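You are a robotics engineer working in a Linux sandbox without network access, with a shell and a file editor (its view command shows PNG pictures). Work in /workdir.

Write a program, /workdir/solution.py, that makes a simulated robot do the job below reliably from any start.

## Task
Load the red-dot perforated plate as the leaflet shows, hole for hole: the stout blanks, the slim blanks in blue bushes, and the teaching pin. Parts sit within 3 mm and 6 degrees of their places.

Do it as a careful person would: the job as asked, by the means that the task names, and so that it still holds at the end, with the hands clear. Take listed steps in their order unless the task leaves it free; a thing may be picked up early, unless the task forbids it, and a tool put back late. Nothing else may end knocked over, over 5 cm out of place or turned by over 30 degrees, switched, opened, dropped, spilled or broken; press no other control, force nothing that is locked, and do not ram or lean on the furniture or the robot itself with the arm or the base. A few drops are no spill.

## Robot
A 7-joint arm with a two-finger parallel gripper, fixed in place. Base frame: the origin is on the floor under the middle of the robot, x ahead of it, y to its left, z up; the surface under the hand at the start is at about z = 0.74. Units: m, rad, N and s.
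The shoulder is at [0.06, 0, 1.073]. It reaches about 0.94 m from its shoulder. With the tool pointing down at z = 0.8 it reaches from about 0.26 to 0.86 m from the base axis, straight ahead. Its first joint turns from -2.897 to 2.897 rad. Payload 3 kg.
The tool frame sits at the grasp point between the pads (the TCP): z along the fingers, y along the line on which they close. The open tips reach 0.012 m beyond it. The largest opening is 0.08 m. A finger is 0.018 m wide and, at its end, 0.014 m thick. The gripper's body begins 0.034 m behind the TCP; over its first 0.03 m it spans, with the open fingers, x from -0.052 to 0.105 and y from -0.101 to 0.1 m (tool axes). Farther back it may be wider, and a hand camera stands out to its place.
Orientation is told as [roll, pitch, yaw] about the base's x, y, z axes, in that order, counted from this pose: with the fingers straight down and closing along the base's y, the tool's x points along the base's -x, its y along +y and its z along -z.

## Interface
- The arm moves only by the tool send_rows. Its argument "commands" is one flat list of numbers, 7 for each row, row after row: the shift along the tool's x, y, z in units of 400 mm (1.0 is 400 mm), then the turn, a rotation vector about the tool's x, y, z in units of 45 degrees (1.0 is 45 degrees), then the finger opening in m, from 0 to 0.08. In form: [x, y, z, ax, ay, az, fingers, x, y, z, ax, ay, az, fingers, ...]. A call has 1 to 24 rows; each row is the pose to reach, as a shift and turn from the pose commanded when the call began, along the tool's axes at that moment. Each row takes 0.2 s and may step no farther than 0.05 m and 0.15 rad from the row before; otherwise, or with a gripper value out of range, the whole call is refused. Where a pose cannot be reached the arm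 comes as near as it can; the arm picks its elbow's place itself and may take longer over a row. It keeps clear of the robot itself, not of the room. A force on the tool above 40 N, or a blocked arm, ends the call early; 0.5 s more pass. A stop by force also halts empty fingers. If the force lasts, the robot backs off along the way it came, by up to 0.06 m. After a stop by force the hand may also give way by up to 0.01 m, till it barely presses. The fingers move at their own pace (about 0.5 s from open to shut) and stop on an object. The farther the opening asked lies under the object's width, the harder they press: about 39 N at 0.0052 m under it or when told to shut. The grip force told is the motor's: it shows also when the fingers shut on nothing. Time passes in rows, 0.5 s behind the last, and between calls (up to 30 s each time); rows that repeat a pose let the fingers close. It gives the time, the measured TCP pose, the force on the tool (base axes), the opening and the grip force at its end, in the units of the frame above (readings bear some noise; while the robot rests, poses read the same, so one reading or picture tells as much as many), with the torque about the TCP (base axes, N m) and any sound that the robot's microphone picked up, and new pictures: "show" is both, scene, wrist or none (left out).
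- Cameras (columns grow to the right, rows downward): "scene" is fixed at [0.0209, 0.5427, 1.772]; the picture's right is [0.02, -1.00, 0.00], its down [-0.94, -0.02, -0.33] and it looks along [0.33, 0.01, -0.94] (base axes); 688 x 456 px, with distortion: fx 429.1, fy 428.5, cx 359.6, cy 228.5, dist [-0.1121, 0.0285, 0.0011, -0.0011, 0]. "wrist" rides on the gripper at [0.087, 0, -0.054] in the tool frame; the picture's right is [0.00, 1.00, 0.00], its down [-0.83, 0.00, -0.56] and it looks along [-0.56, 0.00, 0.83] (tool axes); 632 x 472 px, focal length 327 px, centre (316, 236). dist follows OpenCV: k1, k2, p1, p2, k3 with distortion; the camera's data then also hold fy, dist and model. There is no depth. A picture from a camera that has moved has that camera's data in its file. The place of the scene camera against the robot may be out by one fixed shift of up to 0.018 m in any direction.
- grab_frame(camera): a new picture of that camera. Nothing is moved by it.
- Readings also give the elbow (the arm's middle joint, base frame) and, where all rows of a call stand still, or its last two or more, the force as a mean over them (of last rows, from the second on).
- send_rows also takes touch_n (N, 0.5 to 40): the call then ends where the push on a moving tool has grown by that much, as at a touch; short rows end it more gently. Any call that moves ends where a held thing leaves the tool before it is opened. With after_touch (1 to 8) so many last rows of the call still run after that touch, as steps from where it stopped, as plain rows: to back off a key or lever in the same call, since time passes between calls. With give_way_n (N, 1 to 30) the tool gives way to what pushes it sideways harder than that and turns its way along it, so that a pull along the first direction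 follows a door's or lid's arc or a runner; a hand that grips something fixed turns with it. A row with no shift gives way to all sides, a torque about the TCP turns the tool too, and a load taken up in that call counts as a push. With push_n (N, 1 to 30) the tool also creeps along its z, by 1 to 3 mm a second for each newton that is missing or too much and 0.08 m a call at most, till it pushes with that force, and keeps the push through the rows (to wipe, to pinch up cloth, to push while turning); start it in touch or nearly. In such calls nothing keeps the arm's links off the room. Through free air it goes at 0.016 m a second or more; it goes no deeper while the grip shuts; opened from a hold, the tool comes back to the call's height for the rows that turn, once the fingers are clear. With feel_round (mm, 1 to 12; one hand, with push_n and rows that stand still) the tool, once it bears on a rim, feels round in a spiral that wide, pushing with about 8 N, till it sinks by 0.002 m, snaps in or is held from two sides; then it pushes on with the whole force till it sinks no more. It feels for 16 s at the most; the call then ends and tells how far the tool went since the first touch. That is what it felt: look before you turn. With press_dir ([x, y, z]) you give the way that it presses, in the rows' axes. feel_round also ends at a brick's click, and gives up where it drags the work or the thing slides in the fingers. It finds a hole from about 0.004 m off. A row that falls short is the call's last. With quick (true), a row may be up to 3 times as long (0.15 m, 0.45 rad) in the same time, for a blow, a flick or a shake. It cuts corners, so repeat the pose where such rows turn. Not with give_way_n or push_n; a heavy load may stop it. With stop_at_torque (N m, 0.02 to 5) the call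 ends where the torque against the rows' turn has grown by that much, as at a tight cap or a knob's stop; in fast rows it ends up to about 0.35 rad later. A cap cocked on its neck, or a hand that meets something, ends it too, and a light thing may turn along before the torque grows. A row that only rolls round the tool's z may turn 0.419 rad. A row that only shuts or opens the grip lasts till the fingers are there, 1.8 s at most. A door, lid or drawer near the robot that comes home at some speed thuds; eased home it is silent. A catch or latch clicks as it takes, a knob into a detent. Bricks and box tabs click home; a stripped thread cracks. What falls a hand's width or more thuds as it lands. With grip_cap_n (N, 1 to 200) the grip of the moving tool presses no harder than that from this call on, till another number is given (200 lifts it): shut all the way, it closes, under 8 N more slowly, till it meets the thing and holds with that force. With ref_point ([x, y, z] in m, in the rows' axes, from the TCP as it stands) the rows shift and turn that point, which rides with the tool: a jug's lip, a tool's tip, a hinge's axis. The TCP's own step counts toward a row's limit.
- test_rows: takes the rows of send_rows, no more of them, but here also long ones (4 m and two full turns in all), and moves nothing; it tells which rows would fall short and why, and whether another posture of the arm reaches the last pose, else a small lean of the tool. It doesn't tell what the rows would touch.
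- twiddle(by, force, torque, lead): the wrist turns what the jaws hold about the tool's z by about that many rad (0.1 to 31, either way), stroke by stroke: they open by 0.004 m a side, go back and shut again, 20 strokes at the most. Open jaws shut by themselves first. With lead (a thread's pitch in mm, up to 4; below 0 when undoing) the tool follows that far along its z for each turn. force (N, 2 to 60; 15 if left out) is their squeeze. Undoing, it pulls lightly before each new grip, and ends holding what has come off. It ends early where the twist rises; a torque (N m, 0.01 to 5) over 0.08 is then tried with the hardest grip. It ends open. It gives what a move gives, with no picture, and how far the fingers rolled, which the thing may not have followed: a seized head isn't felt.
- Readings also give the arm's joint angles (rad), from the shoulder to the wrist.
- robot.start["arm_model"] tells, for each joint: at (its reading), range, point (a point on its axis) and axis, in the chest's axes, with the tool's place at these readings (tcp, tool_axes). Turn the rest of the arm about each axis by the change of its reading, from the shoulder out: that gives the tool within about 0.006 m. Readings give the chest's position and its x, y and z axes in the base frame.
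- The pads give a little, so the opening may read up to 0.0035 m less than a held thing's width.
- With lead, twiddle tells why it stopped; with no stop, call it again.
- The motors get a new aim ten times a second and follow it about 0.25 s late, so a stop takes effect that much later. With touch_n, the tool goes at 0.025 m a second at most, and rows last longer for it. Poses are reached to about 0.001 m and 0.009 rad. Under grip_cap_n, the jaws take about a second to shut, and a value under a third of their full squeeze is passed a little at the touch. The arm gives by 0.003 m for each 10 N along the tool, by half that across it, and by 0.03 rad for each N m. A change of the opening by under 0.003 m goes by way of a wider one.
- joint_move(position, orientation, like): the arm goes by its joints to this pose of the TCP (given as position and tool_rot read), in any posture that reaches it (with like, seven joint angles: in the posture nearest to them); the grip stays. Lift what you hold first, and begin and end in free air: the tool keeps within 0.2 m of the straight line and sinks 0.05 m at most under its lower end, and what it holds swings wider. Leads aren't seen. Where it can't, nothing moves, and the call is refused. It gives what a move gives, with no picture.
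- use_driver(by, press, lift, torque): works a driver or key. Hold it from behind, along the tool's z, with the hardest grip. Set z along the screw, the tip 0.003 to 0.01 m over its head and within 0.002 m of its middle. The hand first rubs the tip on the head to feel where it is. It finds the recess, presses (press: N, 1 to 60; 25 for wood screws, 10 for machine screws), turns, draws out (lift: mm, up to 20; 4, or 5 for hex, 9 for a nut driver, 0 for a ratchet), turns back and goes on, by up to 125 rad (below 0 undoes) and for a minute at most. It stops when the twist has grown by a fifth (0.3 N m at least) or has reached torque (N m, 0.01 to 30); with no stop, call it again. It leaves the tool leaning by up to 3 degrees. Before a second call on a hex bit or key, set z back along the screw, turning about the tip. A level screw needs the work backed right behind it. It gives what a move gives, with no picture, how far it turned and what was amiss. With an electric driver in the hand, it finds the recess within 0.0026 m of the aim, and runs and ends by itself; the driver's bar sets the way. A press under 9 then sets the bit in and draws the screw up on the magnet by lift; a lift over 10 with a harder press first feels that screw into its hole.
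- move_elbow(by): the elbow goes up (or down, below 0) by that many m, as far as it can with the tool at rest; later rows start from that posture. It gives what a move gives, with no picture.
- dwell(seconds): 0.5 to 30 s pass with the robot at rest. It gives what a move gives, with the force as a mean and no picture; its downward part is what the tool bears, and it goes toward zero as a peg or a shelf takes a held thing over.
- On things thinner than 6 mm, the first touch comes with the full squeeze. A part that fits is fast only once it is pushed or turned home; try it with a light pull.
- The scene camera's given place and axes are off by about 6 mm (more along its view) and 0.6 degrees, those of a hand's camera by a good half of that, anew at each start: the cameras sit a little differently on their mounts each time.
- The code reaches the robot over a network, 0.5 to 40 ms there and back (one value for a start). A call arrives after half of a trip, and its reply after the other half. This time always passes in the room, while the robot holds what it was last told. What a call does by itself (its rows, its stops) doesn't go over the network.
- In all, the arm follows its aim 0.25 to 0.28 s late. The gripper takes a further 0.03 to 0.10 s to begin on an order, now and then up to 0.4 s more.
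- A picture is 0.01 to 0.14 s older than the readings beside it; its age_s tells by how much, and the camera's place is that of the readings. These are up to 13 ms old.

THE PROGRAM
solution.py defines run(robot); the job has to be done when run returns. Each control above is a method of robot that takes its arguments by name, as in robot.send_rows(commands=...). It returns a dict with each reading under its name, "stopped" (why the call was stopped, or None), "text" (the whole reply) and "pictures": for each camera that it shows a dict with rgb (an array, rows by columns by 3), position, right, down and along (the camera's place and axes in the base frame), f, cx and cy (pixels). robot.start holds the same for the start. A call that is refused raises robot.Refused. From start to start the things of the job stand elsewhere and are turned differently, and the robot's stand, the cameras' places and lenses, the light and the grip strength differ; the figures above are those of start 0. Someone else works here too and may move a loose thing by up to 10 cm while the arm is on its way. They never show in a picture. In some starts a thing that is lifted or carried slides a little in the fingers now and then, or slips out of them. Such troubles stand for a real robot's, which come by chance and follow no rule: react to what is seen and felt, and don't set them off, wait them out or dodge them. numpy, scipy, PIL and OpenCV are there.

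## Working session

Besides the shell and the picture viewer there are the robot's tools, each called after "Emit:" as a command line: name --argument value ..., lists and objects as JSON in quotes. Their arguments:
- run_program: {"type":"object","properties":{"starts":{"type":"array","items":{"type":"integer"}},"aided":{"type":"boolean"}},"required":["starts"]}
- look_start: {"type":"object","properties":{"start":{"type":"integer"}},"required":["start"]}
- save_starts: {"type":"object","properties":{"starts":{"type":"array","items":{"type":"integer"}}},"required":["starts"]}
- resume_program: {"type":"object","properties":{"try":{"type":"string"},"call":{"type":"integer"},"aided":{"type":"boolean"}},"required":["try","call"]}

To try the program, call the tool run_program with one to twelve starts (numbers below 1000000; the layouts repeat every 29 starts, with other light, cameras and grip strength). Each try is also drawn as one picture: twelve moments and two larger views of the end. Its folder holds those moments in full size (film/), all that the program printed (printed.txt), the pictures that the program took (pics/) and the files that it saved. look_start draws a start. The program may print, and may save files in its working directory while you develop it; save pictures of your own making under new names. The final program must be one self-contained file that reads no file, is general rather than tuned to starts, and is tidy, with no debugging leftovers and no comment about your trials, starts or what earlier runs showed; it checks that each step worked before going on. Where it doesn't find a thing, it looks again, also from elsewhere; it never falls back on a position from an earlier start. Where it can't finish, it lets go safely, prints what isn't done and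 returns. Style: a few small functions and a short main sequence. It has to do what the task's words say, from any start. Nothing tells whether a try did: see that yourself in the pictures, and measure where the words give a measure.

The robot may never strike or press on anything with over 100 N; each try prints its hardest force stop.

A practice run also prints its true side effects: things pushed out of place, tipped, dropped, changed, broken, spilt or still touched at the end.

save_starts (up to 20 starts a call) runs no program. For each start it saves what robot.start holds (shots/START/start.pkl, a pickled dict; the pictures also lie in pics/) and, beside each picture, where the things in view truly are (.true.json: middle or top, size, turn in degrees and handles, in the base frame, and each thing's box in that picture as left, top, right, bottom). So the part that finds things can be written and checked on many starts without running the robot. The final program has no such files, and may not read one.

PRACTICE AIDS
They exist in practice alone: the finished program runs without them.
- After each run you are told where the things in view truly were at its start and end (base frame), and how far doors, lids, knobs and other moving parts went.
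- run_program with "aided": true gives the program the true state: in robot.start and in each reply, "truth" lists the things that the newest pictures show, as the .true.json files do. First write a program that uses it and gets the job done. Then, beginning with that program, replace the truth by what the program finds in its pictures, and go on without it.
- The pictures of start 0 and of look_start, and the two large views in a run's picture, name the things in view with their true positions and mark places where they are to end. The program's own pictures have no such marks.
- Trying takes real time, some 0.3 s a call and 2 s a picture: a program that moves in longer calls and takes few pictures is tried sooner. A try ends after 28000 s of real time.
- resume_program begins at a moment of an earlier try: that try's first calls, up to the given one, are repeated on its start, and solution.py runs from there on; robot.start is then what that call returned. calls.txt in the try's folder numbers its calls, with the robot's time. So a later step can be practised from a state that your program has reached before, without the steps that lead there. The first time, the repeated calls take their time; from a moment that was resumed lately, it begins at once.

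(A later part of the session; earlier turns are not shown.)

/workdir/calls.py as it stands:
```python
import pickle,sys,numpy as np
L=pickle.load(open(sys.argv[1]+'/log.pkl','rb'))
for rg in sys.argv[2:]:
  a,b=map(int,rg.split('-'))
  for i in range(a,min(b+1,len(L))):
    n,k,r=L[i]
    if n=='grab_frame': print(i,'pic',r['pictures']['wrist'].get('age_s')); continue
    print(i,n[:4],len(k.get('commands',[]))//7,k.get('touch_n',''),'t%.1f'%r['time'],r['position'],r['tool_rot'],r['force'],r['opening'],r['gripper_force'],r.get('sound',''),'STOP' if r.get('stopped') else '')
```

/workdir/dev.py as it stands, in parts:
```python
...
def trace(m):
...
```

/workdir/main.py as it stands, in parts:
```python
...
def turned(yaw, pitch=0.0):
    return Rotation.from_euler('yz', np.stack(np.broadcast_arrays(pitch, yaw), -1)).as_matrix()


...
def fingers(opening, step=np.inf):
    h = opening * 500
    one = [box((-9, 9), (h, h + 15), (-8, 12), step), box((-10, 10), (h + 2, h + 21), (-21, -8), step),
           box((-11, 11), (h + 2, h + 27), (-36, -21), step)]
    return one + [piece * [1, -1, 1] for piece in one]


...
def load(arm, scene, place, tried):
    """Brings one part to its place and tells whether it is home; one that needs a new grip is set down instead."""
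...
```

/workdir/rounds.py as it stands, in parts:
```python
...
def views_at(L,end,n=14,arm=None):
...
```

```bash
cd /workdir; sed -n '/^\[1[67][0-9]/,/^\[18[0-9]/p' runs/015_start5/trace.txt | cut -c1-190 | tail -6; python calls.py runs/015_start5 176-188;  sed -n '/^\[27[0-9]/,/^\[29[3-9]/p' runs/015_start5/trace.txt | cut -c1-190 | tail -12; python calls.py runs/015_start5 278-294; python - <<'E'
import pickle,numpy as np
L=pickle.load(open(f'/workdir/runs/015_start5/log.pkl','rb'))
print(L[182][2]['text'])
for i in range(279,294):
    if 'position' in L[i][2]: print(i,L[i][2]['position'],[(t['centre'],t['tilt']) for t in L[i][2]['truth'] if 'slim' in t['name']])
E
```

```text
[162 0.0s] see_plate True [ 0.6549 -0.0641  0.7795] -90.04 holes 23
[165 0.0s] lower_in True foot-seat [-0.61  0.03  3.07] force [-0.5, -0.7, 0.2]
[166 0.0s] see_plate True [ 0.6547 -0.064   0.7795] -90.10 holes 14
[169 0.0s] is_home bush True s0.81 [0.  0.1 1.4]
[169 1.5s] plan bush(0.8441 -0.4007 0.7401 ax 0.00 0.00 1.00 s0.90) pick [ 0.8417 -0.3991  0.7717  2.5776  0.6109] place [ 0.6429 -0.1359  0.797  -1.5744  0.6109] seat
[180 0.2s] pick held [-15.63  -0.    27.61] 35.1 open 0.0196 grip 42.1
176 send 3  t314.3 [0.8417, -0.3994, 0.8117] [0.005, 0.613, 2.578] [0.5, 0.8, 0.4] 0.0288 0.1  
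177 send 10 5 t316.8 [0.8435, -0.4003, 0.7752] [0.005, 0.613, 2.578] [0.3, -0.1, -0.7] 0.0288 0.1  
178 send 3  t318.0 [0.8411, -0.3993, 0.7719] [0.005, 0.613, 2.578] [0.2, 0.2, -0.8] 0.0288 0.0  
179 send 5  t319.7 [0.8411, -0.3993, 0.7719] [0.005, 0.613, 2.578] [0.0, -0.2, -0.1] 0.0196 41.9  
180 send 7  t321.6 [0.8402, -0.399, 0.8074] [0.005, 0.613, 2.578] [-0.1, 0.3, 1.0] 0.0196 42.1  
181 send 23  t327.0 [0.7371, -0.2709, 0.8592] [-0.004, 0.609, 0.614] [0.9, 0.0, -0.5] 0.0198 42.3  
182 send 22  t327.8 [0.7325, -0.267, 0.86] [-0.004, 0.609, 0.551] [0.0, -1.0, -0.3] 0.0198 42.5  
183 send 21  t332.8 [0.5137, 0.1963, 0.8687] [0.007, 0.614, 1.332] [-0.3, -0.1, 0.0] 0.0198 42.2  
184 pic 0.024
185 send 8  t335.1 [0.5155, 0.1935, 0.7873] [0.002, 0.609, 1.337] [-0.2, 0.1, -0.6] 0.0198 41.6  
186 send 13 3 t337.8 [0.5172, 0.1945, 0.7719] [0.002, 0.609, 1.337] [0.8, -0.7, 1.4] 0.0198 42.5  STOP
187 send 5  t339.5 [0.5172, 0.1944, 0.7719] [0.002, 0.609, 1.337] [0.2, 0.1, -0.4] 0.028 0.1  
188 send 7  t341.4 [0.5171, 0.1949, 0.8222] [0.002, 0.609, 1.337] [-0.3, 0.3, 0.7] 0.028 0.0  
[270 0.0s] is_home slim True s0.65 [ 0.1 -0.3  0.5]
[270 2.5s] plan slim(0.6882 -0.3061 0.7460 ax -0.00 0.00 1.00 s0.72) pick [ 0.6882 -0.3061  0.812  -0.5035 -0.    ] place [ 0.6436 -0.0413  0.8211  0.1793  0.    ] seat
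[281 0.3s] pick held [ 0.17  0.   65.67] 0.1 open 0.0065 grip 42.1
[284 0.1s] see_held [ 0.48  0.71 68.19] 0.1 None
[284 0.1s] see_plate True [ 0.655  -0.0642  0.7794] -89.99 holes 31
   stop@290 stopped in row 10: the force on the tool changed by as much as was asked; the commanded po [-0.4, 0.6, 1.0]
[290 0.0s] lower_in True foot-seat [ 0.98 -0.28 20.6 ] force [-0.4, 0.6, 1.0]
[291 0.0s] see_plate True [ 0.6552 -0.0644  0.7794] -89.97 holes 26
[294 0.0s] is_home slim True s0.61 [-0.6  0.3 -0.3]
278 send 10 5 t502.3 [0.6885, -0.3062, 0.8159] [0.0, 0.004, -0.501] [0.0, -0.3, -0.8] 0.0152 0.0  
279 send 3  t503.4 [0.6885, -0.3063, 0.8118] [0.0, 0.002, -0.501] [0.0, -0.2, 0.1] 0.0152 0.1  
280 send 5  t505.1 [0.6885, -0.3063, 0.8118] [0.0, 0.002, -0.501] [-0.4, 0.7, -0.7] 0.0074 42.1  
281 send 7  t507.1 [0.6879, -0.306, 0.8463] [-0.002, 0.002, -0.501] [-0.5, -0.3, -1.0] 0.0065 42.1  
282 send 14  t510.4 [0.6432, -0.0396, 0.8823] [0.0, -0.002, 0.176] [1.1, -0.2, -0.3] 0.0065 42.4  
283 send 3  t511.6 [0.6443, -0.0412, 0.882] [0.0, -0.002, 0.176] [-1.0, 0.0, -0.1] 0.0065 42.1  
284 pic 0.053
285 send 6 6 t513.5 [0.6439, -0.044, 0.8656] [0.002, -0.002, 0.176] [0.1, 1.0, -0.4] 0.0065 42.3  
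286 send 3  t514.7 [0.6438, -0.0424, 0.8629] [0.0, -0.002, 0.176] [0.2, 0.2, -0.7] 0.0065 42.0  
287 send 3  t515.8 [0.6441, -0.041, 0.8638] [-0.002, 0.0, 0.176] [-0.6, -1.0, -1.1] 0.0065 42.2  
288 send 3  t517.0 [0.6433, -0.0416, 0.8649] [0.0, -0.002, 0.176] [-0.3, 0.0, -0.6] 0.0065 41.5  
289 send 3  t518.1 [0.644, -0.0423, 0.8636] [0.0, -0.002, 0.176] [0.5, -0.6, -1.1] 0.0065 42.0  
290 send 16 8 t520.5 [0.6447, -0.0421, 0.8439] [0.0, -0.002, 0.176] [-0.4, 0.6, 1.0] 0.0065 41.9  STOP
291 pic 0.028
292 send 5  t522.4 [0.6443, -0.0418, 0.8437] [0.0, -0.002, 0.179] [-0.6, -0.4, -0.1] 0.0143 0.0  
293 send 7  t524.3 [0.6438, -0.0423, 0.8945] [0.0, -0.002, 0.181] [0.7, -0.4, -0.7] 0.0143 0.0  
294 pic 0.038
time: 327.8
position: [0.7325, -0.267, 0.86]
tool_rot: [-0.004, 0.609, 0.551]
force: [0.0, -1.0, -0.3]
moment: [0.02, 0.01, 0.04]
opening: 0.0198
gripper_force: 42.5
joint angles: [-0.105, 1.318, -0.473, 0.548, -0.003, 1.719, -0.883]
elbow: [0.3771, -0.071, 1.0817]
out of reach, approached as far as the arm can: row 1 (row 1: the arm is stretched; short by 0.004 m and 0.052 rad)
joints allow a turn about the tool's z of: [2.967, -2.793]
chest position: [0.0001, 0.0001, 1.0728]
chest axes: [[1.0, 0.0, -0.0001], [0.0, 1.0, 0.0001], [0.0001, -0.0001, 1.0]]
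279 [0.6885, -0.3063, 0.8118] [([0.644, 0.004, 0.795], 0), ([0.688, -0.307, 0.786], 0), ([0.693, -0.351, 0.786], 0), ([0.697, -0.394, 0.786], 0)]
280 [0.6885, -0.3063, 0.8118] [([0.644, 0.004, 0.795], 0), ([0.689, -0.306, 0.786], 0), ([0.693, -0.351, 0.786], 0), ([0.697, -0.394, 0.786], 0)]
281 [0.6879, -0.306, 0.8463] [([0.644, 0.004, 0.795], 0), ([0.689, -0.306, 0.797], 1), ([0.693, -0.351, 0.786], 0), ([0.697, -0.394, 0.786], 0)]
282 [0.6432, -0.0396, 0.8823] [([0.644, 0.004, 0.795], 0), ([0.644, -0.039, 0.833], 1), ([0.693, -0.351, 0.786], 0), ([0.697, -0.394, 0.786], 0)]
283 [0.6443, -0.0412, 0.882] [([0.644, 0.004, 0.795], 0), ([0.645, -0.041, 0.833], 1), ([0.693, -0.351, 0.786], 0), ([0.697, -0.394, 0.786], 0)]
285 [0.6439, -0.044, 0.8656] [([0.644, 0.004, 0.795], 0), ([0.644, -0.043, 0.817], 1), ([0.693, -0.351, 0.786], 0), ([0.697, -0.394, 0.786], 0)]
286 [0.6438, -0.0424, 0.8629] [([0.644, 0.004, 0.795], 0), ([0.644, -0.042, 0.814], 1), ([0.693, -0.351, 0.786], 0), ([0.697, -0.394, 0.786], 0)]
287 [0.6441, -0.041, 0.8638] [([0.644, 0.004, 0.795], 0), ([0.644, -0.041, 0.815], 1), ([0.693, -0.351, 0.786], 0), ([0.697, -0.394, 0.786], 0)]
288 [0.6433, -0.0416, 0.8649] [([0.644, 0.004, 0.795], 0), ([0.644, -0.041, 0.816], 1), ([0.693, -0.351, 0.786], 0), ([0.697, -0.394, 0.786], 0)]
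289 [0.644, -0.0423, 0.8636] [([0.644, 0.004, 0.795], 0), ([0.644, -0.042, 0.814], 1), ([0.693, -0.351, 0.786], 0), ([0.697, -0.394, 0.786], 0)]
290 [0.6447, -0.0421, 0.8439] [([0.644, 0.004, 0.795], 0), ([0.644, -0.042, 0.795], 2), ([0.693, -0.351, 0.786], 0), ([0.697, -0.394, 0.786], 0)]
292 [0.6443, -0.0418, 0.8437] [([0.644, 0.004, 0.795], 0), ([0.643, -0.041, 0.795], 0), ([0.693, -0.351, 0.786], 0), ([0.697, -0.394, 0.786], 0)]
293 [0.6438, -0.0423, 0.8945] [([0.644, 0.004, 0.795], 0), ([0.643, -0.041, 0.795], 0), ([0.693, -0.351, 0.786], 0), ([0.697, -0.394, 0.786], 0)]
```

```bash
cd /workdir; python calls.py runs/015_start2 221-228 ;python - <<'E'
import pickle,numpy as np,cv2,main as m,rounds,off
L=pickle.load(open(f'runs/015_start2/log.pkl','rb'))
idx=[i for i in range(221,228) if L[i][0]=='grab_frame']; print(idx)
V,a=rounds.views_at(L,227,2)
L2=pickle.load(open(f'runs/015_start21/log.pkl','rb'))
V2,a=rounds.views_at(L2,245,1); V3,a=rounds.views_at(L2,252,1)
ims=[v.raw[::-1,::-1,::-1].clip(0,255).astype(np.uint8) for v in V+V2+V3]
cv2.imwrite('tmp/a.png',np.vstack([np.hstack(ims[:2]),np.hstack(ims[2:])]))
E
```

```text
221 send 12  t428.5 [0.6415, 0.333, 0.8651] [-0.004, 0.302, 1.976] [0.3, -0.3, 0.2] 0.0289 0.1  
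222 send 3  t429.6 [0.6414, 0.333, 0.865] [-0.004, 0.302, 1.974] [-0.6, 0.0, 0.1] 0.0289 0.0  
223 pic 0.045
224 send 6  t431.4 [0.6405, 0.3338, 0.7956] [-0.004, 0.302, 1.974] [-0.5, 0.3, -0.3] 0.0289 0.0  
225 pic 0.052
226 send 3  t432.6 [0.6409, 0.3327, 0.7957] [-0.004, 0.302, 1.974] [-0.1, -0.1, -0.3] 0.0289 0.0  
227 send 10 5 t434.2 [0.6413, 0.3334, 0.779] [-0.004, 0.302, 1.974] [-0.5, -1.2, 1.5] 0.029 0.0  STOP
228 send 5  t435.9 [0.6412, 0.3335, 0.7793] [-0.005, 0.302, 1.975] [-0.1, 0.8, 0.7] 0.037 0.0  
[223, 225]
```

View /workdir/tmp/a.png

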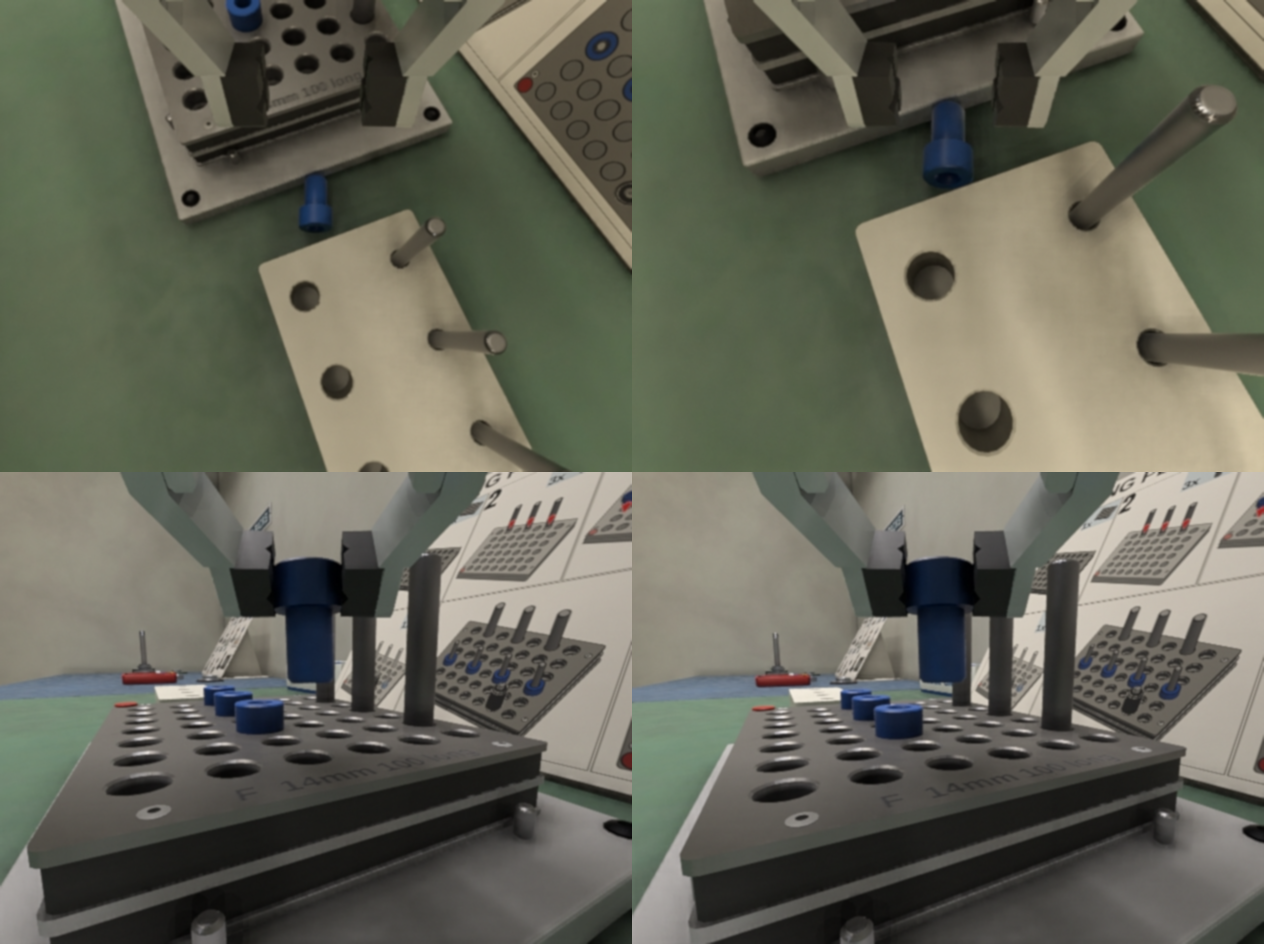

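```bash
cd /workdir; python - <<'E'
import pickle,numpy as np,cv2,main as m,rounds,off
from scipy.spatial.transform import Rotation as R
np.set_printoptions(precision=1,suppress=True,linewidth=200)
L=pickle.load(open(f'runs/015_start2/log.pkl','rb'))
for i in (227,268,310,352,393):
    r=L[i][2]; T=[t for j in range(i-8,i+1) for t in L[j][2]['truth'] if 'wide' in t['name']][0]
    A=R.from_euler('xyz',r['tool_rot']).as_matrix()@m.TOOL_DOWN
    P=np.array(r['position'])+np.concatenate(m.fingers(r['opening'],2))@A.T
    q=(P-T['centre'])@m.turned(np.radians(T['yaw']))
    d=np.maximum(abs(q[:,0])-.09,abs(q[:,1])-.045); low=P[:,2]<0.772
    print(i,T['size'],T['centre'],r['position'],r['moment'],r['force'],d[low].min()*1000,(P[low][d[low].argmin()]-r['position'])@A*1000)
print([l for l in open('runs/015_start2/trace.txt') if 'wide' in l])
L=pickle.load(open(f'runs/015_start21/log.pkl','rb'))
E
grep -A12 "^\[659" runs/015_start21/trace.txt | cut -c1-150 | tail -32
```

```text
227 [0.18, 0.09, 0.03] [0.722, 0.256, 0.755] [0.6413, 0.3334, 0.779] [-0.02, -0.06, 0.01] [-0.5, -1.2, 1.5] -0.4782459432669389 [  9.  -29.5  12. ]
268 [0.18, 0.09, 0.03] [0.723, 0.257, 0.755] [0.6423, 0.3335, 0.7793] [0.01, -0.03, 0.01] [-0.7, 0.8, 1.1] -0.9613545157547421 [  9.  -29.6  12. ]
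310 [0.18, 0.09, 0.03] [0.724, 0.257, 0.755] [0.6414, 0.3315, 0.779] [0.0, 0.02, -0.02] [-1.8, -1.2, 0.1] -0.8895353869285416 [  9.  -29.4  12. ]
352 [0.18, 0.09, 0.03] [0.725, 0.257, 0.755] [0.643, 0.3312, 0.7614] [0.0, -0.02, 0.04] [-0.7, 0.2, -0.9] -1.6458104749352553 [ 10.  -35.3  -9.9]
[659 3.1s] calibrate plate(0.5070 0.4881 0.7787 ax 0.00 -0.00 1.00 s0.00) -45.03 mount [-0.0022  0.0032  0.0048  0.0007  0.0003  0.0013]
[659 2.3s] find_panel panel(0.6831 0.5327 0.7598 ax -0.57 -0.65 0.51 s0.82)
[659 0.1s] is_home stout True s0.73 [0.6 0.4 0.6]
[659 0.0s] is_home stout True s0.73 [ 0.4  0.6 -0. ]
[659 0.0s] is_home stout True s0.74 [-0.2  0.4 -0.2]
[659 0.1s] is_home bush True s0.61 [ 0.1 -0.   0.4]
[659 0.1s] is_home bush True s0.65 [0.2 0.8 0.6]
[659 0.1s] is_home bush True s0.65 [ 0.  -0.3  0.5]
[659 0.1s] is_home bush True s0.66 [ 0.3 -0.7  0.5]
[659 0.0s] is_home slim True s0.65 [-0.2 -0.1 -0.8]
[659 0.0s] is_home slim False s0.52 [ 0.2  0.9 -5.1]
[659 0.0s] is_home slim True s0.47 [-0.3 -0.5 -0.7]
[659 0.0s] is_home slim True s0.54 [ 0.2 -0.4  0.8]
[659 0.1s] is_home pin True s0.83 [ 0.5 -0.2  0.4]
[659 48.9s] find_things seats 12 empty 1 spot [0.2185 0.4741 0.7394]
    narrow holder(0.2897 0.6943 0.7393 ax 0.00 -0.00 1.00 s0.93)
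    wide holder(0.7206 0.3156 0.7397 ax -0.00 -0.00 1.00 s0.91)
    slim(-0.1291 0.7248 0.7414 ax 0.71 0.70 -0.00 s0.77)
    slim(-0.1541 0.6998 0.7418 ax 0.72 0.70 -0.00 s0.76)
    slim(-0.0907 0.7561 0.7448 ax 0.62 0.78 -0.08 s0.75)
    slim(0.0530 0.9022 0.7434 ax 0.70 0.71 -0.00 s0.75)
    slim(-0.1690 0.6849 0.7419 ax 0.71 0.70 -0.01 s0.74)
    slim(-0.2083 0.6434 0.7430 ax 0.71 0.71 -0.00 s0.74)
    slim(-0.0785 0.7699 0.7441 ax 0.67 0.74 -0.04 s0.72)
    slim(0.0062 0.8590 0.7417 ax 0.73 0.68 0.03 s0.70)
    slim(-0.0380 0.8096 0.7442 ax 0.60 0.79 -0.10 s0.70)
    slim(-0.0091 0.8438 0.7415 ax 0.73 0.69 0.02 s0.68)
[659 67.8s] plan slim(-0.1516 0.6999 0.7429 ax -0.71 -0.71 0.00 s0.74) pick [-0.1973  0.6543  0.7558  3.9259  0.7837] place [ 0.4792  0.4946  0.8189  
[671] MISHAP the fingers did not close on the slimTraceback (most recent call last):
  File "<stdin>", line 11, in <module>
    return umr_minimum(a, axis, None, out, keepdims, initial, where)
ValueError: zero-size array to reduction operation minimum which has no identity
```

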